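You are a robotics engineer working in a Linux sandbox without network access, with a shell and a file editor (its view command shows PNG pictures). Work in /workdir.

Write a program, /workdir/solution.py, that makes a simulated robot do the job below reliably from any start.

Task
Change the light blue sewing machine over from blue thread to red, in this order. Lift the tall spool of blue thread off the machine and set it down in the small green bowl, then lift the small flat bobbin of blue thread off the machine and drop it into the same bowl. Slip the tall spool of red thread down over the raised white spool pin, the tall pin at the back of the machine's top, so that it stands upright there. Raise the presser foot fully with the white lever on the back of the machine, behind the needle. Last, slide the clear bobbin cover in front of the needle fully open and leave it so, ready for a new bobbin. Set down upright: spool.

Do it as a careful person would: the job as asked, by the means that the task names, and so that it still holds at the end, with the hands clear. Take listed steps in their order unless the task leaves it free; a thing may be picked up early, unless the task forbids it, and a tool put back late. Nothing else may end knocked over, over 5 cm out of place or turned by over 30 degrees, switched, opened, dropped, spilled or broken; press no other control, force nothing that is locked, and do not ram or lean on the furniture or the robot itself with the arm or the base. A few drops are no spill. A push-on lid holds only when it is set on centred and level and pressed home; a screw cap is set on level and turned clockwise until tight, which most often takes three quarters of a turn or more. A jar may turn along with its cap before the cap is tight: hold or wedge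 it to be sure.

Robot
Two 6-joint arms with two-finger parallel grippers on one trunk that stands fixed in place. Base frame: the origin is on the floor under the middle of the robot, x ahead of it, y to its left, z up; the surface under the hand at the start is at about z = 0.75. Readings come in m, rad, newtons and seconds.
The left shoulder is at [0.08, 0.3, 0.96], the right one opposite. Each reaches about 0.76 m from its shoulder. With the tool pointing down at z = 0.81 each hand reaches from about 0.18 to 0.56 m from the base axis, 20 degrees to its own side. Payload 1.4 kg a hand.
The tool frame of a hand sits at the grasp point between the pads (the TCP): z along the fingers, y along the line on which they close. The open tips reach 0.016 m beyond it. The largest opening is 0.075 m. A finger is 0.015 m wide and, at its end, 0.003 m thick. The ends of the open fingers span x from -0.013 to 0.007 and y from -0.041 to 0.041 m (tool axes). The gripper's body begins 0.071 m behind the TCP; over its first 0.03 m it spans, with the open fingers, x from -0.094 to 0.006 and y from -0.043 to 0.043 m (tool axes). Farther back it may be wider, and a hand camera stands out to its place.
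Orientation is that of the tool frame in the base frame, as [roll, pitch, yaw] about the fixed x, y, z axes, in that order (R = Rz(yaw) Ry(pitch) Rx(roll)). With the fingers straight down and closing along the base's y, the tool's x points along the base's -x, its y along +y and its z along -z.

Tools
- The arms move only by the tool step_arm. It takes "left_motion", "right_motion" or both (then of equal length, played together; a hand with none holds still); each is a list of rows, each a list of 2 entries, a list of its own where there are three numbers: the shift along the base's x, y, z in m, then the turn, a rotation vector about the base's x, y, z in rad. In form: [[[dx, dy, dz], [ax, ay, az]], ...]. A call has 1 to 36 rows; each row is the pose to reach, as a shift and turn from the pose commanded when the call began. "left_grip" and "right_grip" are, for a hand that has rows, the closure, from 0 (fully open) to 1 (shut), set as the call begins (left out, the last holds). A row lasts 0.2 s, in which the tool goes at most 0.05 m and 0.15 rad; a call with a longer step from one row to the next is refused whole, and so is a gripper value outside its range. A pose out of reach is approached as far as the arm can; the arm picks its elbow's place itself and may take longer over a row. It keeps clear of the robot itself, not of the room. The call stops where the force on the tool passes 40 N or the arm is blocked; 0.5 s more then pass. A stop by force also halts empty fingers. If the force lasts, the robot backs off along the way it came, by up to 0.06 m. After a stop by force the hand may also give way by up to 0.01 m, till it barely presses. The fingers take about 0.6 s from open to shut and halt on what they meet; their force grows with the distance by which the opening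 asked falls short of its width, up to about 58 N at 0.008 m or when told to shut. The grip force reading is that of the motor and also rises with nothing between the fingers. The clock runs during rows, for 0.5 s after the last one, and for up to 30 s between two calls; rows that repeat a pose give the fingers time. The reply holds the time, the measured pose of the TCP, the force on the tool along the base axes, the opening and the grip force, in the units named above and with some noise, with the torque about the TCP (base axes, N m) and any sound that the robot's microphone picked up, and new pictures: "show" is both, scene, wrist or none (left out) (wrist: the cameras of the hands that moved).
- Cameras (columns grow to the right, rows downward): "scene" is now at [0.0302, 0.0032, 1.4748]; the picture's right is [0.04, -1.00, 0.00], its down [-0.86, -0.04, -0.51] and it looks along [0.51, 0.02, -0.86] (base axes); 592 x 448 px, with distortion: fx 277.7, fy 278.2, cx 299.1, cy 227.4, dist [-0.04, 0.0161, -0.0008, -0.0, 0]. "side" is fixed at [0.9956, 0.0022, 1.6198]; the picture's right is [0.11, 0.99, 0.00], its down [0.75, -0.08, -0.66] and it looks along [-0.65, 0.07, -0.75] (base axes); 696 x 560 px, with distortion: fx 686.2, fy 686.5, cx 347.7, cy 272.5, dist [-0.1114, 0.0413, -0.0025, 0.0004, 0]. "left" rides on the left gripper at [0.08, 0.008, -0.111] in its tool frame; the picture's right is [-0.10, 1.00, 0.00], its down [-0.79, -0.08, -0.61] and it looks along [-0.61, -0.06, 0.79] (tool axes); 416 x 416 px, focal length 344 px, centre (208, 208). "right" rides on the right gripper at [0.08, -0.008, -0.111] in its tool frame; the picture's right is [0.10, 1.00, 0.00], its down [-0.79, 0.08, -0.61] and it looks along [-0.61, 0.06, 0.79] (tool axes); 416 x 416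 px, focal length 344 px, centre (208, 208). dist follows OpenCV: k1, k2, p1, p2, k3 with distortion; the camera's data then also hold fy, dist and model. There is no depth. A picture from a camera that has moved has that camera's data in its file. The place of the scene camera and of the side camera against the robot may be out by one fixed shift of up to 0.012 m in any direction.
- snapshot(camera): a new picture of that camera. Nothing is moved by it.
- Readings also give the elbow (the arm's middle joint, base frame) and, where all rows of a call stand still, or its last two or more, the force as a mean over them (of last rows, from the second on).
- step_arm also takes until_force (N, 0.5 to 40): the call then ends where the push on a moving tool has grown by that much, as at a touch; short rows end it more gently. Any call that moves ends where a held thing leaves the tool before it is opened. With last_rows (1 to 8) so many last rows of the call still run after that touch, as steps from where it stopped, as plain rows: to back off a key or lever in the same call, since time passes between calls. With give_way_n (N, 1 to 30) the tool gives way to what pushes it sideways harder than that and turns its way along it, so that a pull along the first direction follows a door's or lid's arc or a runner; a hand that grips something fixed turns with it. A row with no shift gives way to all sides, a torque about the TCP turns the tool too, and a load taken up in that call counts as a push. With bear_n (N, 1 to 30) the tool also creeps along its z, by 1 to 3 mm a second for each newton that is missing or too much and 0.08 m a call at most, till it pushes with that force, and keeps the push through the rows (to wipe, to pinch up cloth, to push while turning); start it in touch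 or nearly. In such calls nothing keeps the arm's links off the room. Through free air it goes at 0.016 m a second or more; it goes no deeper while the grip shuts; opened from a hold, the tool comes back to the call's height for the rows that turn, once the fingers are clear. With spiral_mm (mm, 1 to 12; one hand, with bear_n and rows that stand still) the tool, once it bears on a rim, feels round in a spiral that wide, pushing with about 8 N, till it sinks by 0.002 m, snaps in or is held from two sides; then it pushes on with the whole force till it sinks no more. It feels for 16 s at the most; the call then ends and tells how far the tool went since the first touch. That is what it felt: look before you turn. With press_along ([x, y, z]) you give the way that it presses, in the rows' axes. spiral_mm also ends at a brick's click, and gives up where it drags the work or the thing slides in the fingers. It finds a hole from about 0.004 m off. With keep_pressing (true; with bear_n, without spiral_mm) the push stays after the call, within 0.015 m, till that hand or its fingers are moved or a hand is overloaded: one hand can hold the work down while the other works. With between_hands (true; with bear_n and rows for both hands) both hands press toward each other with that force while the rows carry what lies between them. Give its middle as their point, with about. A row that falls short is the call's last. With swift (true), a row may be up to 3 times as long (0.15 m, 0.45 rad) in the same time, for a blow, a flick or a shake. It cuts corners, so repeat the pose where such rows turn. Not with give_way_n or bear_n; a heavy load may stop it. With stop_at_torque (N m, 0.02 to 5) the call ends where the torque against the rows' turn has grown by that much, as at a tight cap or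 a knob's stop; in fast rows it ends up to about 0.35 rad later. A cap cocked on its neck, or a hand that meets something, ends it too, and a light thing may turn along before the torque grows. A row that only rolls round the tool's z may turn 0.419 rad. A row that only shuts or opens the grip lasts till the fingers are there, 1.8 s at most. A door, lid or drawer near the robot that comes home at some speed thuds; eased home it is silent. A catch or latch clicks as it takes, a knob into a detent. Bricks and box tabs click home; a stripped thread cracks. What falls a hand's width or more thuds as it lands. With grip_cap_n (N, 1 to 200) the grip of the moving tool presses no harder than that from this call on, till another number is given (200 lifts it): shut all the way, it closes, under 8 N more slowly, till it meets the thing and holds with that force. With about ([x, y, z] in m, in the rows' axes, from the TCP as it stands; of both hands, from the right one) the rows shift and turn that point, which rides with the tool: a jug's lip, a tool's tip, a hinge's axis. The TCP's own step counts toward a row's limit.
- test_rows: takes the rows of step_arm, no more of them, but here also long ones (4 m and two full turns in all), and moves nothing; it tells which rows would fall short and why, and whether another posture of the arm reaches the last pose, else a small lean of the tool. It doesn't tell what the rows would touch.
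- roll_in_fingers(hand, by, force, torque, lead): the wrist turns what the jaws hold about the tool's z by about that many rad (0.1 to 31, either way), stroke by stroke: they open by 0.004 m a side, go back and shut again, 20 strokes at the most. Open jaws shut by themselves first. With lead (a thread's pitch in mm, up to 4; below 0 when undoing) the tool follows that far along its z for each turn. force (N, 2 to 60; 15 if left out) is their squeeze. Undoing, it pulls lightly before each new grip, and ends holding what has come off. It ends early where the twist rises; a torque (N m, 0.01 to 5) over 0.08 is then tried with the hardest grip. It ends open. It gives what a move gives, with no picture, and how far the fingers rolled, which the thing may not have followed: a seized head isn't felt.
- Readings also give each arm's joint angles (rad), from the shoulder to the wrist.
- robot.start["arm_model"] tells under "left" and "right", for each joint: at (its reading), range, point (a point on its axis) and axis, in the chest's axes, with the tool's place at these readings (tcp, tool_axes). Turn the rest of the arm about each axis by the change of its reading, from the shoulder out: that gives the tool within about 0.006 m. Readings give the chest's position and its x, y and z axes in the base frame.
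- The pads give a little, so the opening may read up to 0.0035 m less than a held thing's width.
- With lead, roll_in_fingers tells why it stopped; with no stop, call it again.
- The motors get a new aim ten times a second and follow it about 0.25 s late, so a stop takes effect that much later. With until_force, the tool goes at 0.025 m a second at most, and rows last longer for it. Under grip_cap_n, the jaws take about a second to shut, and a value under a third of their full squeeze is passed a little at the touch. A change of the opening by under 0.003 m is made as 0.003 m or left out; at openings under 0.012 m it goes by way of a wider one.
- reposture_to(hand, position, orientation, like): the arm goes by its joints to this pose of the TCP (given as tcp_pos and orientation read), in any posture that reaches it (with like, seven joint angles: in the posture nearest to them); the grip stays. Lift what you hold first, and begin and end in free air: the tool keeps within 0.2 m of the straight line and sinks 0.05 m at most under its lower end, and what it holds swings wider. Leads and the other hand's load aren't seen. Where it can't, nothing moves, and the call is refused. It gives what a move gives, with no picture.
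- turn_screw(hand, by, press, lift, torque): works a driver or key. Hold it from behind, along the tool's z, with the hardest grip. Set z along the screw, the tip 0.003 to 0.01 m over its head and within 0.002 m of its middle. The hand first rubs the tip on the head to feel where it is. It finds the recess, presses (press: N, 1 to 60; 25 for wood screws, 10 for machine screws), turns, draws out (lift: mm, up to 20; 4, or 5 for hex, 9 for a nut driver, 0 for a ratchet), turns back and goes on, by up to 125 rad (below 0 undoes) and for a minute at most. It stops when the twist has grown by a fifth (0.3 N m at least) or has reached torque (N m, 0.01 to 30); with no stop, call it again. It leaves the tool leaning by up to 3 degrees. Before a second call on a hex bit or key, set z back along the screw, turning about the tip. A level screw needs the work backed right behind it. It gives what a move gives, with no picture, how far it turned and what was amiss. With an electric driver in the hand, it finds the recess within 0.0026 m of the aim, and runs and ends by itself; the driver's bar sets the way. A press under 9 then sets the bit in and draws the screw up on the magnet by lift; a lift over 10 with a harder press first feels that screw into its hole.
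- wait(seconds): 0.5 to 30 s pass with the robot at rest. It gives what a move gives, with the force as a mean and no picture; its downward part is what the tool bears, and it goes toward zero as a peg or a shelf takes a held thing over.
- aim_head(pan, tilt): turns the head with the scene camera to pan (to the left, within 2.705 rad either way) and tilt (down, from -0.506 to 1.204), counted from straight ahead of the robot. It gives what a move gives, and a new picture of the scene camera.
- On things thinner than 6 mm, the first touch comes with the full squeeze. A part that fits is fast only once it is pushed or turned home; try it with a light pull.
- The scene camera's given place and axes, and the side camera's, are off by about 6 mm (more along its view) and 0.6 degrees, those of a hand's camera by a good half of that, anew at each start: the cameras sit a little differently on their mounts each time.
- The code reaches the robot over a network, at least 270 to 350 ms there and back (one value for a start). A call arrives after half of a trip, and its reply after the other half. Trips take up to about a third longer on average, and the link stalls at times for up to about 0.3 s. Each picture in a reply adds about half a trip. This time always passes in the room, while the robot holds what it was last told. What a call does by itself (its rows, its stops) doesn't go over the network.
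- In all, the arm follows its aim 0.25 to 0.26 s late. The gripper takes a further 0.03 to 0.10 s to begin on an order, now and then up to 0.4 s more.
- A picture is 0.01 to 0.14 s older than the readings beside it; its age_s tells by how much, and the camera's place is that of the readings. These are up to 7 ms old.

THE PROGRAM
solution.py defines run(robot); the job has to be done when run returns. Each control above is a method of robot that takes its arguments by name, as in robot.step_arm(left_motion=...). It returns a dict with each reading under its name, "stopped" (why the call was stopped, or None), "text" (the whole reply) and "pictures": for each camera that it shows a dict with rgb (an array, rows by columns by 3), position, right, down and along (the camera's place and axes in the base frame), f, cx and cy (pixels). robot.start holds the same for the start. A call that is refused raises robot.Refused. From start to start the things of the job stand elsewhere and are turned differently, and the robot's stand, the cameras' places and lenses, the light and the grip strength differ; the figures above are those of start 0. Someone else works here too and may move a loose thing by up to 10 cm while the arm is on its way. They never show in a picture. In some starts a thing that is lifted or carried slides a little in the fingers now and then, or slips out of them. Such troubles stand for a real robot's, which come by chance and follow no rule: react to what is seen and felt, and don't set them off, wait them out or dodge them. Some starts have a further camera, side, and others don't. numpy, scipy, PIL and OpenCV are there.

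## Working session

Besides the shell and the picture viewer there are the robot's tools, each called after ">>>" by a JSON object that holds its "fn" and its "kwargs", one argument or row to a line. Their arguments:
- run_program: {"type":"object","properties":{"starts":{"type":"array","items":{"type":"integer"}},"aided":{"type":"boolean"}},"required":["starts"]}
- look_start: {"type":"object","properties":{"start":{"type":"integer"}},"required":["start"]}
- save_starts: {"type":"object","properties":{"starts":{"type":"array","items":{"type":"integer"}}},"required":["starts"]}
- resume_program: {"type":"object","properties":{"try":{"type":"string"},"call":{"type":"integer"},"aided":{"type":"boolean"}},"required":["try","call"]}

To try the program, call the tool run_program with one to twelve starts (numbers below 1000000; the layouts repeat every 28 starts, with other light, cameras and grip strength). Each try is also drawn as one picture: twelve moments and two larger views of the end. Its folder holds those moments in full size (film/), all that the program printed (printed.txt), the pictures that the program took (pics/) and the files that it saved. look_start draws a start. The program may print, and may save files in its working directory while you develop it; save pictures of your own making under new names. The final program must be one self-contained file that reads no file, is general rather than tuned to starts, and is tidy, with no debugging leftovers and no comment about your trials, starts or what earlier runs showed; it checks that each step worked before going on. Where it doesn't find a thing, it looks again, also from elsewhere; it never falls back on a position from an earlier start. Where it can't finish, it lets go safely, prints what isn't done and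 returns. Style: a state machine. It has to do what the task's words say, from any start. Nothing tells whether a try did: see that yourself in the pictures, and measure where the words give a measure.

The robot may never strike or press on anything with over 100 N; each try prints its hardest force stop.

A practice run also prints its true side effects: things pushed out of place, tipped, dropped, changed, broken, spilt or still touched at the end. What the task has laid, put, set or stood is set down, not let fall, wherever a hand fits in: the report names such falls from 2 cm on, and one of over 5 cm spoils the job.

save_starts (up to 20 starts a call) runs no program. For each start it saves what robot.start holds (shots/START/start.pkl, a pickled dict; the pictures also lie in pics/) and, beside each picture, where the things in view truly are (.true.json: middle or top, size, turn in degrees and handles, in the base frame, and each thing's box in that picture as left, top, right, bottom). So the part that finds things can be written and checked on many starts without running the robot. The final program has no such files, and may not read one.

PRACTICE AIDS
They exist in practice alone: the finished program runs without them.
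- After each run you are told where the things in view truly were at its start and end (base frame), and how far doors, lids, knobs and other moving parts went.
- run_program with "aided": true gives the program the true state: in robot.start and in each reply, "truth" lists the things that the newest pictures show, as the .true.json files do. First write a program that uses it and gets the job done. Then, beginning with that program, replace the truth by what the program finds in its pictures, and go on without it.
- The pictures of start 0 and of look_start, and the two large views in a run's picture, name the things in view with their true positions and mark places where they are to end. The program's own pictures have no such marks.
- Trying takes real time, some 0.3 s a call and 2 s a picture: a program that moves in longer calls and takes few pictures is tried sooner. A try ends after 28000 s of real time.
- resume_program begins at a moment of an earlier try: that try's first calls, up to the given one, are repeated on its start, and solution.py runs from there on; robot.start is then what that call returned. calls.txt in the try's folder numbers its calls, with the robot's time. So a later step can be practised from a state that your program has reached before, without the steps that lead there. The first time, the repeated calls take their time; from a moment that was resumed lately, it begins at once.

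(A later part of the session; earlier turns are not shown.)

```bash
cd /workdir; cat src/f_room.py src/g_arm.py src/h_find.py
```

```text
# ---------------------------------------------------------------- keeping clear

def box(x, y, z):
    """The distance function of a box, given by its spans in mm."""
    low, high = np.transpose([x, y, z]) * MM

    def distance(points):
        out = np.abs(points - (low + high) / 2) - (high - low) / 2
        return length(np.maximum(out, 0)) + np.minimum(out.max(-1), 0)
    return distance


def post(foot, radius, height):
    """The distance function of a cylinder that stands on the pose `foot`; sizes in mm."""
    def distance(points):
        p = apply(inv(foot), points)
        out = np.stack([length(p[..., :2]) - radius * MM, np.abs(p[..., 2] - height * MM / 2) - height * MM / 2], -1)
        return length(np.maximum(out, 0)) + np.minimum(out.max(-1), 0)
    return distance


def dish(foot):
    """The distance function of the bowl's wall."""
    def distance(points):
        p = apply(inv(foot), points)
        p = np.stack([length(p[..., :2]), p[..., 2]], -1)[..., None, :]
        a, way = BOWL_WALL[:-1] * MM, np.diff(BOWL_WALL, axis=0) * MM
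        return length(p - a - np.clip(dot(p - a, way) / dot(way, way), 0, 1)[..., None] * way).min(-1) - 2 * MM
    return distance


class Room:
    """What the arms keep clear of, by name, in the machine's frame."""

    def __init__(self, base):
        plate = box((-150, 165), (-420, 420), (800, 865))
        mast = box((-100, 0), (-50, 50), (800, 1600))
        self.solids = {
            'table': lambda points: points[..., 2],
            'clutter': lambda points: points[..., 2] - 40 * MM,
            'plate': lambda points: plate(apply(inv(base), points)),
            'mast': lambda points: mast(apply(inv(base), points)),
            'top': box((-198, 59), (-79, 19), (162, 236)),
            'head': box((-198, -110), (-71, 19), (126, 170)),
            'pillar': box((-30, 59), (-79, 19), (0, 170)),
            'bed': box((-214, 60), (-80, 20), (0, 67)),
            'foot': box((-208, 60), (-88, 23), (0, 41)),
            'needle': box((-163, -135), (-42, 0), (67, 126)),
            'stitch dial': box((-103, -52), (-95, -79), (172, 223)),
            'tension dial': box((-140, -126), (-85, -79), (190, 218)),
            'reverse lever': box((-7, 17), (-97, -79), (90, 112)),
            'handwheel': box((59, 84), (-62, 2), (158, 222)),
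            'plugs': box((59, 100), (-65, 0), (0, 110)),
            'thread guide': box((-150, -118), (-12, 10), (236, 252)),
            'lever': box((-159, -139), (19, 62), (120, 172)),
            'pin': post(PIN, 2.85, 46.2),
            'spindle': post(WINDER, 3, 17),
            'knob': post(KNOB, 7.5, 14),
        }

    def clearances(self, centres, radii, ignore=()):
        """For each solid, its least distance from a set of balls."""
        return np.stack([(solid(centres) - radii).min(-1) for name, solid in self.solids.items() if name not in ignore], -1)


def finger_points():
    """Points on a finger, with y counted outward from its pad."""
    sections = np.array([(-71, -70, 24), (-45, -47, 19), (-15, -28, 6), (1, -17.3, 4.5), (15.2, -4.6, 3)])
    points = []
    for z in (15.2, 12, 8, 4, 0, -4, -8, -12, -16, -20, -25, -32, -43, -57, -71):
        top, thickness = (np.interp(z, sections[:, 0], column) for column in sections.T[1:])
        points += [(x, y, z) for x in np.linspace(top, 6.5, 3) for y in (0, thickness)]
    return np.array(points)


def hand_balls(gaps, camera):
    """Centres in the tool frame, and radii, of balls that fill a hand, opened by each of the gaps, and its camera."""
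    fingers = [on_finger(finger_points(), side, gap) * MM for side in (-1, 1) for gap in gaps]
    body = grid((-82, -56, -31, -6), (-33, -11, 11, 33), (-86,)).T * MM
    motor = grid((-44,), (0,), (-120, -145, -170)).T * MM
    cube = apply(camera, grid((-12.5, 12.5), (-12.5, 12.5), (-25, 0)).T * MM)
    stalk = np.linspace(mm(-10, 0, -130), cube.mean(0), 5)
    parts = [(np.concatenate(fingers), 0), (body, 15), (motor, 36), (cube, 0), (stalk, 12.5)]
    return np.concatenate([p for p, _ in parts]), np.concatenate([np.full(len(p), r * MM) for p, r in parts])


def hand_hulls(gap, camera):
    """The corners, in the tool frame, of convex pieces that make up a hand; the camera's arm comes last."""
    hulls = [grid((-94, 7), (-75, 75), (-100, -68)).T * MM]
    for side in (-1, 1):
        finger = on_finger(np.r_[finger_points(), FINGER_OUTLINE], side, gap)
        hulls += [finger[(finger[:, 2] > low) & (finger[:, 2] < high)] * MM for low, high in ((-21, 16), (-47, -14), (-72, -39))]
    return hulls + [np.r_[apply(camera, grid((-15, 15), (-15, 15), (-27, 2)).T * MM), grid((0,), (-8, 8), (-120, -140)).T * MM]]


def arm_balls(joints):
    """Centres and radii of balls along the forearm and the wrist."""
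    shares = np.linspace(0, 1, 6)[:, None]
    forearm = joints[..., 2:3, :] * (1 - shares) + joints[..., 3:4, :] * shares
    return np.concatenate([forearm, joints[..., 4:5, :]], -2), np.full(7, 45 * MM)


# ---------------------------------------------------------------- an arm

class Trouble(Exception):
    """A step could not be carried out."""


class Arm:
    """Moves one arm in the machine's frame, and looks through its camera."""

    LAG = np.array([6, 12, 9, 5, 5, 5]) * 1e-3       # by so much each joint trails its command
    PLAY = np.array([2.8, 0, 0, 0, 0, 0]) * 1e-3     # the first joint has no weight on it to take up its play
    SHAKE = np.outer([.75, -.65, .55, -.45, .37, -.28, .15, 0], [10, 35, -28, 25, 18, 18]) * 1e-3
    SETTLING = 0.6 * DEGREE                          # the most that a link's deflection changes in a row
    OPEN, SPAN = 75 * MM, 0.58                       # the widest gap; the wrist's farthest distance from the shoulder

    def __init__(self, robot, side):
        self.robot, self.side = robot, side
        start = robot.start
        self.chain = Chain(start['arm_model'][side], pose(start['chest position'], np.transpose(start['chest axes'])))
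        self.q = self.chain.rest
        self._read(start)
        self.command = self.reading
        self.calibration = self.room = self.other = None
        self.load = self.held = None                 # the thing in the hand, and its pose in the tool frame
        parked = hand_pose((0.28, 0.3 if side == 'left' else -0.3, 1.05), 0, 50)
        self.parked = self.chain.solve(parked, self.chain.rest)[0]
        view = View(start['pictures'][side])
        guess = inv(view.camera) @ self.reading
        fit = Fit(view, fingers_shape(self.gap), guess, carried(spread([2, 2, 4], 0.2), inv(guess)))
        self.camera = inv(fit.pose if fit.share > 0.5 else guess)

    def move_in(self, room, base, other):
        self.room, self.calibration, self.other = room, Calibration(self.chain, base), other

    @property
    def tool(self):
        return self.calibration.tool(self.q)

    @property
    def shoulder(self):
        return self.calibration.joints(self.q)[1]

    def _read(self, reply):
        value = lambda name: np.array(reply[f'{self.side}_{name}'], float)
        self.reading = pose(value('tcp_pos'), Rotation.from_euler('xyz', value('orientation')).as_matrix())
        self.motors = self.chain.sharpened(value('joint angles')[self.chain.used], self.reading)
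        self.q = np.clip(self.q, self.motors - self.PLAY, self.motors + self.PLAY)
        self.gap = float(value('finger_gap'))

    # ------------------------------------------------------------ moving

    def _send(self, commands, **options):
        rows = difference(commands, self.command)
        reply = self.robot.step_arm(**{f'{self.side}_motion': rows.reshape(-1, 2, 3).tolist()}, **options)
        self._read(reply)
        self.command = self.reading if reply['stopped'] else commands[-1]
        if self.load and not self.spans(self.load):
            lost, self.load = self.load, None
            raise Trouble(f'the {lost.name} slipped out of the fingers')
        return reply

    def _play(self, commands):
        """Send the commanded poses in rows that are short enough. Tells whether nothing stopped the arm."""
        rows = [self.command]
        for command in commands:
            count = self._rows_for(rows[-1], command, 45 * MM, 0.14)
            rows += list(between(rows[-1], command, np.arange(1, count + 1) / count))
        return not any(self._send(np.array(rows[i:i + 36]))['stopped'] for i in range(1, len(rows), 36))

    @staticmethod
    def _rows_for(A, B, shift, turn):
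        step = difference(A, B)
        return int(max(length(step[:3]) / shift, length(step[3:]) / turn)) + 1

    def follow(self, postures, afresh=False):
        """Go through the postures, one a row, leading each joint by its lag. Tells whether nothing stopped the arm."""
        postures = self._unhurried(postures)
        lag = self.chain.solve(self.command, self.q, limited=False)[0] - self.q
        lag = np.clip(lag, -self.LAG, self.LAG) if afresh else lag
        leads = []
        for step in np.diff(np.r_[[self.q], postures], axis=0):
            way = np.sign(step) * (np.abs(step) > 3e-4)
            ahead = np.maximum(way * lag, -self.LAG)
            lag = np.where(way, way * np.maximum(ahead, np.minimum(ahead + 2 * np.abs(step), self.LAG)), lag)
            leads.append(lag)
        before = postures[np.abs(postures[:, 0] - postures[-1, 0]) > 3 * self.PLAY[0]]
        self.q = before[-1] if len(before) else self.q
        return self._play(self.chain.forward(postures + leads)[0][[*range(len(leads)), -1]])

    def _unhurried(self, postures):
        """The same way with rows put in wherever the links would not settle as fast as the motors move."""
        if self.calibration is None:
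            return postures
        way = np.r_[[self.q], postures]
        counts = np.abs(np.diff(self.calibration.deflection(way), axis=0)).max(1) // self.SETTLING + 1
        return np.concatenate([np.linspace(a, b, int(n) + 1)[1:] for a, b, n in zip(way, postures, counts)])

    def sweep(self, start, end):
        """Postures on the joints' straight way, a row apart."""
        tools = self.chain.forward(np.linspace(start, end, 5))[0]
        steps = difference(tools[1:], tools[:-1])
        count = int(4 * max(length(steps[:, :3]).max() / (32 * MM), length(steps[:, 3:]).max() / 0.11)) + 1
        return np.linspace(start, end, count + 1)[1:]

    def settle(self, goal):
        """Shake the joints free of their friction, ever more gently, so that they come to rest at a posture nearby."""
        if self._play(self.chain.forward(goal + self.SHAKE)[0]):
            self.q, self.command = self.motors, between(self.command, self.reading, [0.6])[0]

    def travel(self, goal, margin=25 * MM):
        """Go to a posture, round whatever is in the way."""
        for _ in range(3):
            stops = [self.q, *self._route(goal, margin), goal]
            way = [self.sweep(a, b) for a, b in zip(stops, stops[1:]) if length(a - b) > 1e-6]
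            if not way or self.follow(np.concatenate(way), afresh=True):
                return
        raise Trouble(f'the {self.side} arm is stopped on its way')

    def park(self):
        if np.abs(self.q - self.parked).max() > 0.05:
            if self.room:
                self.travel(self.parked)
            else:
                self.follow(self.sweep(self.q, self.parked))

    def go(self, target, margin=20 * MM):
        """Travel to a pose in free air and come to rest there."""
        goal = self.posture_for(target)
        self.travel(goal, margin)
        self.settle(goal)

    def glide(self, target, step=8 * MM, afresh=False):
        """Go straight to a pose, by `step` a row."""
        for _ in range(2):
            count = self._rows_for(self.tool, target, step, step / 0.15)
            way = between(self.tool, target, np.arange(1, count + 1) / count)
            if self.follow(self.calibration.solve(way, self.q)[0], afresh):
                return
        raise Trouble(f'the {self.side} hand is stopped')

    def lower(self, target, within):
        """Come down on a pose from above, until the hand is within that height of it or bears on something."""
        for _ in range(5):
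            if (place(self.tool) - place(target))[2] > within:
                self.glide(target, 3 * MM)
        return (place(self.tool) - place(target))[2]

    def shove(self, shift, step=4 * MM):
        """Shift the command, whether the hand can follow or not: the soft joints turn what it lacks into a push."""
        count = int(length(shift) / step) + 1
        shift = axes(self.calibration.base).T @ shift
        return self._play(shifted(self.command, np.outer(np.r_[np.arange(1, count + 1) / count, 1], shift)))

    def set_gap(self, gap, **options):
        closure = float(np.clip(1 - gap / self.OPEN, 0, 1))
        self._send(self.command[None], **{f'{self.side}_grip': closure}, **options)

    def spans(self, thing):
        """Whether the fingers stand as far apart as the thing is wide."""
        return -5 * MM < self.gap - 2 * thing.radius < 4 * MM

    def let_go(self, gap):
        self.load = None
        self.set_gap(gap)

    # ------------------------------------------------------------ planning

    def posture_for(self, target):
        for start in (self.q, self.chain.rest):
            q, reached = self.calibration.solve(target, start)
            if reached:
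                return q
        raise Trouble(f'the place is out of the {self.side} arm\'s reach')

    def _balls(self, q, gaps):
        centres, radii = hand_balls(gaps, self.camera)
        links, link_radii = arm_balls(self.calibration.joints(q))
        return np.concatenate([apply(self.calibration.tool(q), centres), links], -2), np.r_[radii, link_radii]

    def _bulk(self, q):
        """Centres and radii of a few balls that hold the forearm and the hand with room to spare."""
        links, radii = arm_balls(self.calibration.joints(q))
        hand = apply(self.calibration.tool(q), [mm(0, 0, -15), mm(-40, 0, -85), mm(-40, 0, -150), place(self.camera)])
        return np.concatenate([links, hand], -2), np.r_[radii + 10 * MM, mm(50, 70, 50, 30)]

    def clearances(self, q):
        """At each posture, the least distance of the arm and its load from each solid and from the other arm."""
        centres, radii = self._balls(q, [self.gap])
        if self.load:
            axis = np.outer([0.2, 0.5, 0.8], 2 * self.load.middle)
            centres = np.concatenate([centres, apply(self.calibration.tool(q) @ self.held, axis)], -2)
            radii = np.r_[radii, np.full(3, 1.1 * self.load.radius)]
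        (mine, my_radii), (others, other_radii) = self._bulk(q), self.other._bulk(self.other.q)
        apart = (length(mine[..., None, :] - others) - other_radii - my_radii[:, None]).min((-1, -2))
        return np.concatenate([self.room.clearances(centres, radii), apart[..., None]], -1)

    def rate(self, tools, gaps, ignore=(), margin=3 * MM):
        """The cost of working through each row of tool poses; infinite where the arm cannot reach or does not fit."""
        cost = np.full(tools.shape[:-3], np.inf)
        hopeful = (length(apply(tools, mm(0, 0, -185)) - self.shoulder) < self.SPAN) & (place(tools @ self.camera)[..., 2] > 0)
        left = np.array(hopeful.all(-1))
        if left.any():
            q, reached = self.calibration.solve(tools[left], self.chain.rest)
            left[left], q = reached.all(-1), q[reached.all(-1)]
        if left.any():
            clear = np.concatenate([self.room.clearances(*self._balls(some, gaps), (*ignore, 'clutter')).min((-1, -2))
                                    for some in np.array_split(q, len(q) // 100 + 1)])
            tight = 0.15 / (self.calibration.slack(q).min(-1) + 0.03) + 3 * margin / np.maximum(clear, margin)
            cost[left] = np.where(clear > margin, tight, np.inf)
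        return cost

    def _is_free(self, start, end, margin):
        """Whether the joints' straight way keeps `margin` clear of each solid, or as clear as its ends do."""
        tools = self.chain.forward(np.array([start, end]))[0]
        way = np.linspace(start, end, self._rows_for(*tools, 12 * MM, 0.06) + 2)
        clear = self.clearances(way)
        gone = np.r_[0, np.cumsum(length(np.diff(place(self.chain.forward(way)[0]), axis=0)))][:, None]
        eased = np.minimum(clear[0] + 0.15 * gone, clear[-1] + 0.15 * (gone[-1] - gone))
        return np.all(clear >= np.minimum(margin, eased - 2 * MM))

    def _route(self, goal, margin):
        """Postures to go by: none if the way is free, or else the cheapest of some raised and drawn-back ones."""
        if self._is_free(self.q, goal, margin):
            return []
        vias = []
        for end, q in zip(self.calibration.tool(np.array([self.q, goal])), (self.q, goal)):
            rise, retreat, aside = grid((0, 40, 100, 180, 280), (0, 50, 120, 200), (-80, 0, 80)) * MM
            backward = -unit((end[:3, 2] - 0.3 * end[:3, 0]) * [1, 1, 0])
            shifts = np.outer(rise, UP) + np.outer(retreat, backward) + np.outer(aside, np.cross(UP, backward))
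            postures, reached = self.calibration.solve(shifted(end, shifts), q)
            postures = np.r_[postures[reached], [self.parked]]
            vias.append([q] + list(postures[self.clearances(postures).min(-1) > margin]))
        cost = lambda *way: length(np.diff(way, axis=0) * [2, 2, 1.5, 1, 1, 0.5]).sum()
        known = {}

        def is_free(a, b):
            key = a.tobytes() + b.tobytes()
            if key not in known:
                known[key] = self._is_free(a, b, margin)
            return known[key]
        for a, b in sorted(itertools.product(*vias), key=lambda via: cost(self.q, *via, goal)):
            if len(known) < 500 and is_free(self.q, a) and is_free(b, goal) and is_free(a, b):
                return [a, b]
        raise Trouble(f'the {self.side} arm finds no free way')

    # ------------------------------------------------------------ looking

    def picture(self, beside_other=False):
        """A picture taken at rest, without the hand itself and, if asked, without the other hand."""
        view = View(self._send(self.command[None], show='wrist')['pictures'][self.side])
        view.camera = self.tool @ self.camera
        for hull in hand_hulls(self.gap, self.camera)[:-1]:
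            view.hide(apply(self.tool, hull), 2)
        for hull in hand_hulls(self.other.gap, self.other.camera) if beside_other else ():
            view.hide(apply(self.other.tool, hull), 4)
        return view

    def correct(self, view):
        """Fit the machine in a picture just taken and learn from it. Tells whether the fit was good."""
        doubt = carried(2 * self.calibration.doubt(self.q) + spread(0.7, 0.15), self.tool)
        fit = Fit(view, MACHINE, inv(view.camera), doubt)
        good = fit.count >= 40 and fit.share > 0.55
        if good:
            tool = inv(self.camera @ fit.pose)
            noise = np.linalg.inv(fit.information + np.linalg.inv(spread(50, 10)))
            self.calibration.learn(self.q, tool, carried(noise, inv(tool)))
            view.camera = self.tool @ self.camera
        return good

    def look(self, beside_other=False):
        view = self.picture(beside_other)
        self.correct(view)
        return view

    def face(self, point, heading, elevation, distance, margin=30 * MM, below=10, roll=0):
        """Bring the camera as near as it can come to this view of a point, `below` degrees under the picture's middle."""
        swing, rise, farther = grid(range(-60, 61, 10), range(-21, 31, 7), (-40, 0, 40, 90, 150, 230))
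        sights = hand_pose(point, heading + swing, elevation + rise, roll) @ pose(-np.outer(distance + farther * MM, UP))
        tools = sights @ turned(90) @ turned(-below, ALONG) @ inv(self.camera)
        cost = (swing / 15) ** 2 + (rise / 10) ** 2 + (farther / 50) ** 2
        cost += self.rate(tools[:, None], [self.gap], ('plate', 'mast'), margin)
        if not MACHINE.solid(point):
            cost[MACHINE.hides(np.tile(point, (len(cost), 1)), place(sights))] = np.inf
        for best in np.argsort(cost)[:np.isfinite(cost).sum()]:
            if self.clearances(self.posture_for(tools[best])).min() > 25 * MM:
                return self.go(tools[best], 25 * MM)
        raise Trouble(f'the {self.side} arm finds no place to look from')

    def bearing(self, point):
        return heading_of(point - self.shoulder)

    def calibrate(self):
        """Look at the machine from several sides, from far off at first. Tells whether enough of the views served."""
        middle = mm(-80, -30, 140)
        outward = np.sign(self.bearing(middle) + (20 if self.side == 'right' else -20))
        views = ((5, 28, 420, 0), (35, 18, 340, 12), (-10, 35, 340, -12), (15, 8, 300, 0), (25, 30, 400, 0), (0, 15, 380, 8))
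        for swing, elevation, distance, roll in views:
            count = len(self.calibration.postures)
            if count < 4:
                self.face(middle, self.bearing(middle) + outward * swing, elevation, distance * MM,
                          (90, 55, 45, 40)[count] * MM, 6, roll)
                self.look()
        return len(self.calibration.postures) >= 3


# ---------------------------------------------------------------- finding things

TABLE_HEIGHT = 0.75


def find_machine(view):
    """The machine's pose in the base frame from a picture of the scene camera, or None."""
    inside = grid(range(-205, 60, 26), (-72, -30, 12), (55, 140, 175, 230)).T * MM
    inside = inside[MACHINE.solid(inside) == MACHINE.IN_BODY]
    tint = view.tint('light blue') * view.clear
    x, y, yaw = grid(np.arange(0.3, 0.95, 0.02), np.arange(-0.6, 0.7, 0.02), range(0, 360, 15))
    guesses = pose(np.c_[x, y, np.full(len(x), TABLE_HEIGHT)]) @ turned(yaw)
    scores = np.concatenate([view.at(tint, view.project(apply(inv(view.camera) @ some, inside))).mean(1)
                             for some in np.array_split(guesses, 20)])
    fits = []
    for _ in range(4):
        best = scores.argmax()
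        fits.append(Fit(view, MACHINE, inv(view.camera) @ guesses[best], spread([15, 12, 7], [0.6, 0.6, 5])))
        scores[np.abs((yaw - yaw[best] + 180) % 360 - 180) < 20] = 0
    fit = max(fits, key=lambda fit: fit.count * fit.share)
    return view.camera @ fit.pose if fit.count > 30 and fit.share > 0.55 else None




def spot(view, thing, floor=0.0):
    """Places where the thing would explain a patch of its colour, as (how well, pose); the best comes first.

    It may rest on the machine's top or, beside the machine, at the height `floor`.
    """
    tinted = cv2.morphologyEx(np.uint8(view.tint(thing.colour) > 0.5), cv2.MORPH_CLOSE, np.ones((3, 3))) & view.clear
    eye, found = place(view.camera), []
    for contour in cv2.findContours(tinted, cv2.RETR_EXTERNAL, cv2.CHAIN_APPROX_SIMPLE)[0]:
        patch = cv2.convexHull(np.float32(contour + grid((-.5, .5), (-.5, .5)).T).reshape(-1, 2))
        area = cv2.contourArea(patch)
        if area < 16:
            continue
        options = []
        for height, rest in itertools.product((floor, TOP), thing.rests):
            middle, aim = apply(rest, thing.middle), centroid(patch)
            for _ in range(2):
                ray = axes(view.camera) @ view.rays(aim)[0]
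                reach = (height + middle[2] - eye[2]) / ray[2]
                foot = shifted(rest, eye + reach * ray - middle)
                points = apply(inv(view.camera) @ foot, thing.patch(apply(inv(foot), eye)))
                if not 0.06 < reach < 1.5 or len(points) < 6:
                    break
                drawn = cv2.convexHull(np.float32(view.project(points)))
                if not 0.3 < cv2.contourArea(drawn) / area < 4:
                    break
                aim = aim + centroid(patch) - centroid(drawn)
            else:
                middle = apply(foot, thing.middle)
                on_machine = MACHINE.solid(np.r_[middle[:2], 30 * MM if height == floor else TOP - 6 * MM]) != MACHINE.AIR
                if on_machine == (height == TOP) and not MACHINE.hides(middle[None], eye)[0]:
                    shared = cv2.intersectConvexConvex(patch, drawn)[0]
                    options.append((shared / (area + cv2.contourArea(drawn) - shared) - 0.05 * is_lying(rest), foot))
        if options:
            found.append(max(options, key=lambda option: option[0]))
    return sorted(found, key=lambda option: -option[0])


def centroid(polygon):
    moments = cv2.moments(polygon)
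    return np.array([moments['m10'], moments['m01']]) / moments['m00']


def is_lying(foot):
    return abs(foot[2, 2]) < 0.8


def recognise(view, thing, foot, doubt):
    """The pose of a thing that rests within about `doubt` mm of `foot`, or None if the picture does not show it there."""
    lean = [6, 6, 0.1] if is_lying(foot) else [1, 1, 0.1]
    shift = axes(foot).T @ spread([doubt, doubt, 1.5], 0)[:3, :3] @ axes(foot)
    covariance = spread(0, lean)
    covariance[:3, :3] = shift
    fit = Fit(view, thing.shape, inv(view.camera) @ foot, carried(covariance, pose(thing.middle)))
    if fit.count < 12 or fit.share < 0.55:
        return None
    seen = view.camera @ fit.pose
    return seen if is_lying(foot) else pose(place(seen))
```

```bash
cd /workdir; for f in hook x0 x3 x4 x5 show lay; do echo "=== $f"; cat dev/$f.py; done
```

```text
=== hook


# ================= development only =================
import pickle, time, traceback
np.set_printoptions(linewidth=200, suppress=True, precision=1)
SC = np.r_[[1e3] * 3, [57.3] * 3]
LOG = []; FITS = []; VIEWS = []
class Logged:
    def __init__(s, r): s._r = r; s.start = r.start; s.Refused = r.Refused; LOG.append(dict(name='start', kw={}, o=r.start))
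    def __getattr__(s, n):
        def call(**kw):
            o = getattr(s._r, n)(**kw); LOG.append(dict(name=n, kw=kw, o=o))
            if o.get('stopped'): print('  #%d stopped:' % (len(LOG) - 1), o['stopped'])
            return o
        return call
_fit_init = Fit.__init__
def _fit(s, *a, **k):
    _fit_init(s, *a, **k)
    FITS.append(dict(call=len(LOG) - 1, names=sorted(set(map(str, s.shape.name))), guess=s.guess, pose=s.pose, info=s.information, count=s.count, share=s.share,
                     pixels=s.seen[1] if len(s.seen) else np.zeros((0, 2)), found=s.found, camera=s.view.camera, cov=s.covariance, size=s.view.width))
Fit.__init__ = _fit
_correct = Arm.correct
def _corr(s, view, *a, **k):
    before = s.tool; g = _correct(s, view, *a, **k); f = FITS[-1]
    print('  #%d %s fit %d %.2f' % (len(LOG) - 1, s.side, f['count'], f['share']), 'ok' if g else 'BAD', 'moved', difference(s.tool, before) * SC, 'at', place(s.tool) * 1e3,
          'h%.0f p%.0f' % (heading_of(s.tool[:3, 2]), -np.degrees(np.arcsin(s.tool[2, 2]))))
    VIEWS.append(dict(call=len(LOG) - 1, side=s.side, camera=view.camera, tool=s.tool, q=s.q, good=g, fit=len(FITS) - 1, clear=view.clear.copy(), gap=s.gap, mount=s.camera))
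    return g
Arm.correct = _corr
_nudge = Arm.nudge
def _ndg(s, target, point=(0, 0, 0)):
    m = lambda: (apply(s.tool, point) - apply(target, point)) * 1e3
    a, q = m(), s.q; r = _nudge(s, target, point); print('     nudge', a, '->', m(), 'dq', (s.q - q) * 1e3, 'lag', s._lag() * 1e3); return r
Arm.nudge = _ndg
_run = run
def run(robot):
    try: _run(Logged(robot))
    except Exception: traceback.print_exc()
    finally: pickle.dump(dict(log=LOG, fits=FITS, views=VIEWS), open('log.pkl', 'wb'))
=== x0
def park(arm):
    side = 1 if arm.side == 'left' else -1
    q = arm.chain.solve(hand_pose((0.28, 0.3 * side, 1.05), 0, 50), arm.chain.rest)[0]
    arm.follow(arm.sweep(arm.q, q), afresh=True)

def calibrate(arm):
    middle = mm(-80, -30, 140)
    shoulder = arm.calibration.joints(arm.q)[1]
    natural = heading_of(middle - shoulder)
    aside = np.sign(natural + (1 if arm.side == 'right' else -1) * 20)
    for swing, elevation, distance, roll, margin in ((5, 28, 420, 0, 90), (35, 18, 340, 12, 55), (-10, 35, 340, -12, 45), (15, 8, 300, 0, 40)):
        dh, de, dd = grid(range(-40, 41, 10), range(-15, 31, 7), range(-60, 121, 30))
        tools = arm.pose_to_see(middle, natural + aside * swing + dh, elevation + de, (distance + dd) * MM, 6, roll)
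        q, ok = arm.calibration.solve(tools, arm.q)
        cost = np.where(ok & (arm.calibration.slack(q) > 0.15), (dh / 15) ** 2 + (de / 10) ** 2 + (dd / 50) ** 2, np.inf)
        for i in np.argsort(cost)[:200]:
            if np.isfinite(cost[i]) and arm.clearance(q[i], ignore=('plate', 'mast')) > margin * MM and arm.clearance(q[i]) > 30 * MM: break
        else: print('no view'); continue
        arm.travel(q[i], 30 * MM); arm.look()
    print(arm.side, 'offsets', np.degrees(arm.calibration.errors[:6]), arm.calibration.errors[6:12] * SC, arm.calibration.errors[12:] * SC)

def setup(robot):
    arms = [Arm(robot, s) for s in ('left', 'right')]
    for a in arms: park(a)
    view = View(robot.snapshot(camera='scene')['pictures']['scene'])
    M = find_machine(view); print('machine', pose_twist(M) * SC)
    room = Room(inv(M))
    for a, b in (arms, arms[::-1]): a.settle_in(room, inv(M), b)
    return arms, room

def visit(arm, xyz, heading, pitch, margin=15, look=True):
    T = hand_pose(mm(*xyz), heading, pitch)
    q, ok = arm.calibration.solve(T, arm.q); c = arm.clearance(q) / MM
    if not ok or c < margin: print('skip', xyz, heading, pitch, ok, round(c)); return
    arm.travel(q)
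    print('   miss', difference(arm.tool, T) * SC, 'lag', arm._lag() * 1e3)
    if look: return arm.look()
=== x3
def grip_pose(foot, heading, pitch, short, height):
    return hand_pose(foot + np.multiply.outer(height, UP) - np.asarray(short)[..., None] * level(heading), heading, pitch)

def view_of(arm, point, heading, elevation, distance, margin=30):
    dh, de, dd = grid(range(-50, 51, 10), range(-21, 31, 7), range(-30, 201, 30))
    tools = arm.pose_to_see(point, heading + dh, elevation + de, (distance + dd) * MM, 10)
    cost = arm.rate(tools[:, None], 75 * MM, margin=margin * MM) + (dh / 15) ** 2 + (de / 10) ** 2 + (dd / 50) ** 2
    for i in np.argsort(cost):
        q = arm.posture_for(tools[i])
        if arm.clearance(q) > margin * MM: break
    print('view', dh[i], de[i], dd[i])
    arm.travel(q)

def held_fit(arm, view, colour, held):
    cov = carried(spread([3, 0.5, 4], [1, 6, 0.1]), pose(mm(0, 0, 32)))
    f = Fit(view, SPOOL[colour], inv(arm.camera) @ held, cov)
    print('   held', f.count, round(f.share, 2), pose_twist(inv(held) @ arm.camera @ f.pose) * SC)
    return arm.camera @ f.pose

def spool_fit(view, colour, foot, tag=''):
    f = Fit(view, SPOOL[colour], inv(view.camera) @ foot, spread(3, [2, 2, .1]))
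    print('   spool', tag, f.count, round(f.share, 2), pose_twist(view.camera @ f.pose) * SC)
    return view.camera @ f.pose

def run(robot):
    (L, R), room = setup(robot)
    room.solids['spool'] = post(PIN, 13, 44)
    calibrate(R); Rq = R.q
    calibrate(L)
    view_of(R, mm(0, 0, 275), 65, 5, 200); spool_fit(R.look(), 'blue', PIN)
    h, p, d = grid(range(-70, 0, 5), range(0, 45, 3), (0, 4, 8))
    G = grip_pose(place(PIN), h, p, d * MM, 33 * MM + 0 * h)
    keys = np.stack([shifted(G, -45 * MM * level(h) + 8 * MM * UP), G, shifted(G, 58 * MM * UP)], 1)
    cost = L.rate(keys, 55 * MM, ignore=('spool',)) + d / 10 + np.abs(p - 25) / 30
    i = cost.argmin(); print('grip', h[i], p[i], d[i], cost[i])
    pre, g, up = keys[i]
    L.travel(L.posture_for(pre), 15 * MM); L.home_in(pre, 2 * MM)
    spool_fit(L.look(), 'blue', PIN)
    del room.solids['spool']
    L.set_gap(55 * MM)
    print('home', L.home_in(g), difference(L.tool, g) * SC, len(LOG))
    spool_fit(L.look(), 'blue', PIN)
    L.set_gap(0, grip_cap_n=20); print('gap', L.gap / MM, L.squeeze, difference(L.tool, g) * SC)
    held = inv(L.tool) @ PIN @ turned(h[i])
    held = held_fit(L, L.look(), 'blue', held)
    L.glide(up, 4 * MM); print('gap', L.gap / MM, L.squeeze, difference(L.tool, up) * SC)
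    held = held_fit(L, L.look(), 'blue', held); print('   believed', pose_twist(L.tool @ held) * SC)
    spool_fit(R.look(), 'blue', L.tool @ held)
    L.glide(shifted(up, -45 * MM * level(h[i]) + 0 * UP)); held = held_fit(L, L.look(), 'blue', held)
    for hh, e, dist in ((60, 0, 150), (40, 20, 160), (80, 10, 150), (20, 30, 170)):
        view_of(R, mm(10, -10, 260), hh, e, dist, 15); R.look()
    robot.snapshot(camera='scene')
=== x4
def across(view, foot):
    pin = Fit(view, BARE_PIN, inv(view.camera) @ PIN, spread([1.5, 1.5, 1], [.3, .3, .01]))
    n = unit(np.cross(UP, place(PIN) - place(view.camera)))
    d = place(foot) - apply(view.camera @ pin.pose, PIN_HEIGHT * MM * UP)
    print('   pin', pin.count, round(pin.share, 2), (place(view.camera @ pin.pose) - place(PIN)) * 1e3, 'across %.2f up %.2f' % (d @ n * 1e3, d[2] * 1e3))
    return n, d

def measure(L, R, held):
    v = L.look(); held = held_fit(L, v, 'blue', held)
    n1, d1 = across(v, L.tool @ held)
    v = R.look(True); foot = spool_fit(v, 'blue', L.tool @ held)
    n2, d2 = across(v, foot)
    e = np.linalg.solve([n1, n2, UP], [n1 @ d1, n2 @ d2, (d1[2] + d2[2]) / 2])
    kin = place(L.tool @ held) - apply(PIN, PIN_HEIGHT * MM * UP)
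    tr = [t for t in LOG[-1]['o']['truth'] if t['name'] in ('thread spool', 'spool pin') and t['centre'][2] > .95]
    print('  => offset', e * 1e3, 'kin', kin * 1e3, [(t['centre'], t.get('tilt'), t.get('now')) for t in tr], 'F', L.force)
    return held, e

def run(robot):
    (L, R), room = setup(robot)
    room.solids['spool'] = post(PIN, 13, 44)
    calibrate(R); calibrate(L)
    view_of(R, mm(0, 0, 275), 65, 5, 200); spool_fit(R.look(), 'blue', PIN)
    h, p, d = grid(range(-70, 0, 5), range(0, 45, 3), (0, 4, 8))
    G = grip_pose(place(PIN), h, p, d * MM, 33 * MM + 0 * h)
    keys = np.stack([shifted(G, -45 * MM * level(h) + 8 * MM * UP), G, shifted(G, 58 * MM * UP)], 1)
    cost = L.rate(keys, 55 * MM, ignore=('spool',)) + d / 10 + np.abs(p - 25) / 30
    i = cost.argmin(); print('grip', h[i], p[i], d[i], cost[i])
    pre, g, up = keys[i]
    L.travel(L.posture_for(pre), 15 * MM)
    spool_fit(L.look(), 'blue', PIN)
    del room.solids['spool']
    L.set_gap(55 * MM)
    print('home', L.home_in(g))
    L.set_gap(0, grip_cap_n=20)
    held = inv(L.tool) @ PIN @ turned(h[i])
    L.glide(up, 4 * MM)
    held = held_fit(L, L.look(), 'blue', held)
    for want in ((0, 0), (1.5, 0), (0, 2.2), (3, 0), (-7, 0)):
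        print('==== offset', want)
        goal = mm(*want, 4)
        L.glide(shifted(PIN, goal + PIN_HEIGHT * MM * UP) @ turned(h[i]) @ inv(held), 3 * MM)
        for k in range(4):
            held, e = measure(L, R, held)
            if length((e - goal)[:2]) < 0.5 * MM: break
            L.home_in(shifted(L.tool, goal - e), 0.4 * MM, place(held), 4)
        top = L.tool
        for depth in (7, 12):
            T = shifted(top, -depth * MM * UP)
            L.glide(T, 1.5 * MM); print('  down', depth, 'miss', (apply(L.tool, place(held)) - apply(T, place(held))) * 1e3)
            held, e = measure(L, R, held)
        L.glide(shifted(top, 6 * MM * UP), 3 * MM)
=== x5
def run(robot):
    L = Arm(robot, 'left'); park(L)
    send = lambda qs: L._send(L._in_short_steps(np.array(qs)))
    rnd = np.random.default_rng(0); out = []
    def rec(tag, q): out.append((tag, q, np.array(LOG[-1]['o']['left_joint angles'])[L.chain.used], L.reading, LOG[-1]['o']['time']))
    for n, P in enumerate((hand_pose((0.72, 0.3, 1.07), 0, 12), hand_pose((0.66, 0.3, 0.93), 0, 40), hand_pose((0.42, 0.3, 0.93), 0, 45))):
        q0 = L.chain.solve(P, L.q)[0]
        print(q0 * 1e3)
        L.follow(L.sweep(L.q, q0), afresh=True)
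        A = np.array([10, 35, -28, 25, 18, 18]) * 1e-3
        for i in range(9):
          for name, wave in (('none', None), ('d100', [1, -.85, .7, -.55, .4, -.3, .2, -.1, 0]), ('d80', [.8, -.7, .6, -.5, .4, -.3, .15, 0]), ('d60', [.6, -.52, .45, -.37, .3, -.2, 0])):
            T = shifted(P, unit(rnd.normal(size=3) * [.5, 1, 1]) * 0.025)
            way = L.chain.solve(between(L.reading, T, np.arange(1, 6) / 5), L.q)[0]
            L.follow(way)
            if wave: send(way[-1] + np.outer(wave, A))
            rec(f'{n} {name}', way[-1])
    pickle.dump(out, open('steps.pkl', 'wb'))
=== show
from lib import *
import os
def load(run):
    d=sorted(glob.glob(f'/workdir/runs/{int(run):03d}_*'))[0];return pickle.load(open(d+'/log.pkl','rb'))
def picture(D,call):
    o=D['log'][call]['o'];return list(o['pictures'].items())[0]
def overlay(D,call,s=1.5,fits=True):
    c,p=picture(D,call);im=cv2.resize(p['rgb'][...,::-1],None,fx=s,fy=s,interpolation=cv2.INTER_CUBIC)
    for f in D['fits'] if fits else ():
        if f['call']==call and f['size']==p['rgb'].shape[1]:
            for px,ok in zip(f['pixels'],f['found']): cv2.circle(im,tuple(np.rint(((px+.5)*s-.5)*4).astype(int)),3,(0,255,0) if ok else (0,0,255),-1,cv2.LINE_AA,2)
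    return np.ascontiguousarray(im[::-1,::-1]) if c in('left','right') else im
if __name__=='__main__':
    D=load(sys.argv[1]);calls=[i for i,e in enumerate(D['log']) if i and e['o'].get('pictures')]
    a=sys.argv[2] if len(sys.argv)>2 else ':'
    if ':' in a:
        lo,hi=a.split(':');calls=[c for c in calls if int(lo or 0)<=c<=int(hi or 1e9)]
    else: calls=list(map(int,a.split(',')))
    s=float(sys.argv[3]) if len(sys.argv)>3 else 1
    print(calls)
    mont([overlay(D,c,s*(416/picture(D,c)[1]['rgb'].shape[1]),len(sys.argv)<5) for c in calls],'/tmp/m.png',max(1,min(len(calls),int(1700/416/s))),1,labels=calls)
def crop(D,call,pt,half,out=400,fits=False):
    V=[v for v in D['views'] if v['call']==call][0];c,p=picture(D,call);v=View(p)
    u=v.project(apply(inv(V['camera']),pt));d=length(apply(inv(V['camera']),pt));h=half*MM/d*344
    A=np.array([[-2*h/out,0,u[0]+h],[0,-2*h/out,u[1]+h]])
    im=cv2.warpAffine(p['rgb'][...,::-1].copy(),A,(out,out),flags=cv2.INTER_CUBIC|cv2.WARP_INVERSE_MAP)
    for f in D['fits'] if fits else ():
        if f['call']==call:
            for px,ok in zip(f['pixels'],f['found']): cv2.circle(im,tuple(np.rint((u+h-px)*out/2/h*4).astype(int)),4,(0,255,0) if ok else (0,0,255),-1,cv2.LINE_AA,2)
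    return im
def getview(D,call):
    V=[v for v in D['views'] if v['call']==call][0];v=View(picture(D,call)[1]);v.clear=V['clear'].copy();v.camera=V['camera'];return v
def ortho(D,call,origin,ex,ey,w,h,s=6,grid_=10):
    "picture rectified onto a plane (mm); origin is the lower left corner"
    v=getview(D,call);a,b=np.meshgrid(np.arange(w*s)/s,h-np.arange(h*s)/s)
    P=(np.array(origin)+a[...,None]*np.array(ex)+b[...,None]*np.array(ey))*MM
    u=v.project(apply(inv(v.camera),P.reshape(-1,3))).reshape(h*s,w*s,2).astype(np.float32)
    im=cv2.remap(v.rgb[...,::-1].astype(np.uint8),u,None,cv2.INTER_CUBIC)
    for k in range(0,w,grid_):
        for l in range(0,h,grid_): cv2.circle(im,(k*s,(h-l)*s),1,(0,0,255),-1)
        cv2.putText(im,str(int(np.dot(origin,ex)+k)),(k*s,h*s-3),0,.35,(0,255,255))
    for l in range(0,h,grid_): cv2.putText(im,str(int(np.dot(origin,ey)+l)),(0,(h-l)*s),0,.35,(0,255,255))
    return im
=== lay
from lib import *
import json
def layout(s):
    T={}
    for f in glob.glob(f'/workdir/shots/{s}/pics/*.true.json'):
        J=json.load(open(f))
        for t in (J if isinstance(J,list) else J['things']): T.setdefault(t['name'],[]).append(t)
    return T
def truth(s):
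    T=layout(s);top=np.array(T['spool pin seat'][0]['top']) if 'spool pin seat' in T else None
    m=T['sewing machine'][0];R=turned(m['yaw'])
    if top is None: top=np.array(m['centre'])+apply(R,mm(77,30,111))
    M=pose((top[0],top[1],0.75))@R
    sp=[apply(inv(M),t['centre']) for t in T['thread spool']]
    red=[p for p in sp if p[1]>0.03 and p[2]<0.1]
    return dict(M=M,bowl=apply(inv(M),T['small bowl'][0]['centre']),red=red[0] if red else None)
def start(s): return pickle.load(open(f'/workdir/shots/{s}/start.pkl','rb'))
def chain(st,side): return Chain(st['arm_model'][side], pose(st['chest position'], np.transpose(st['chest axes'])))
```

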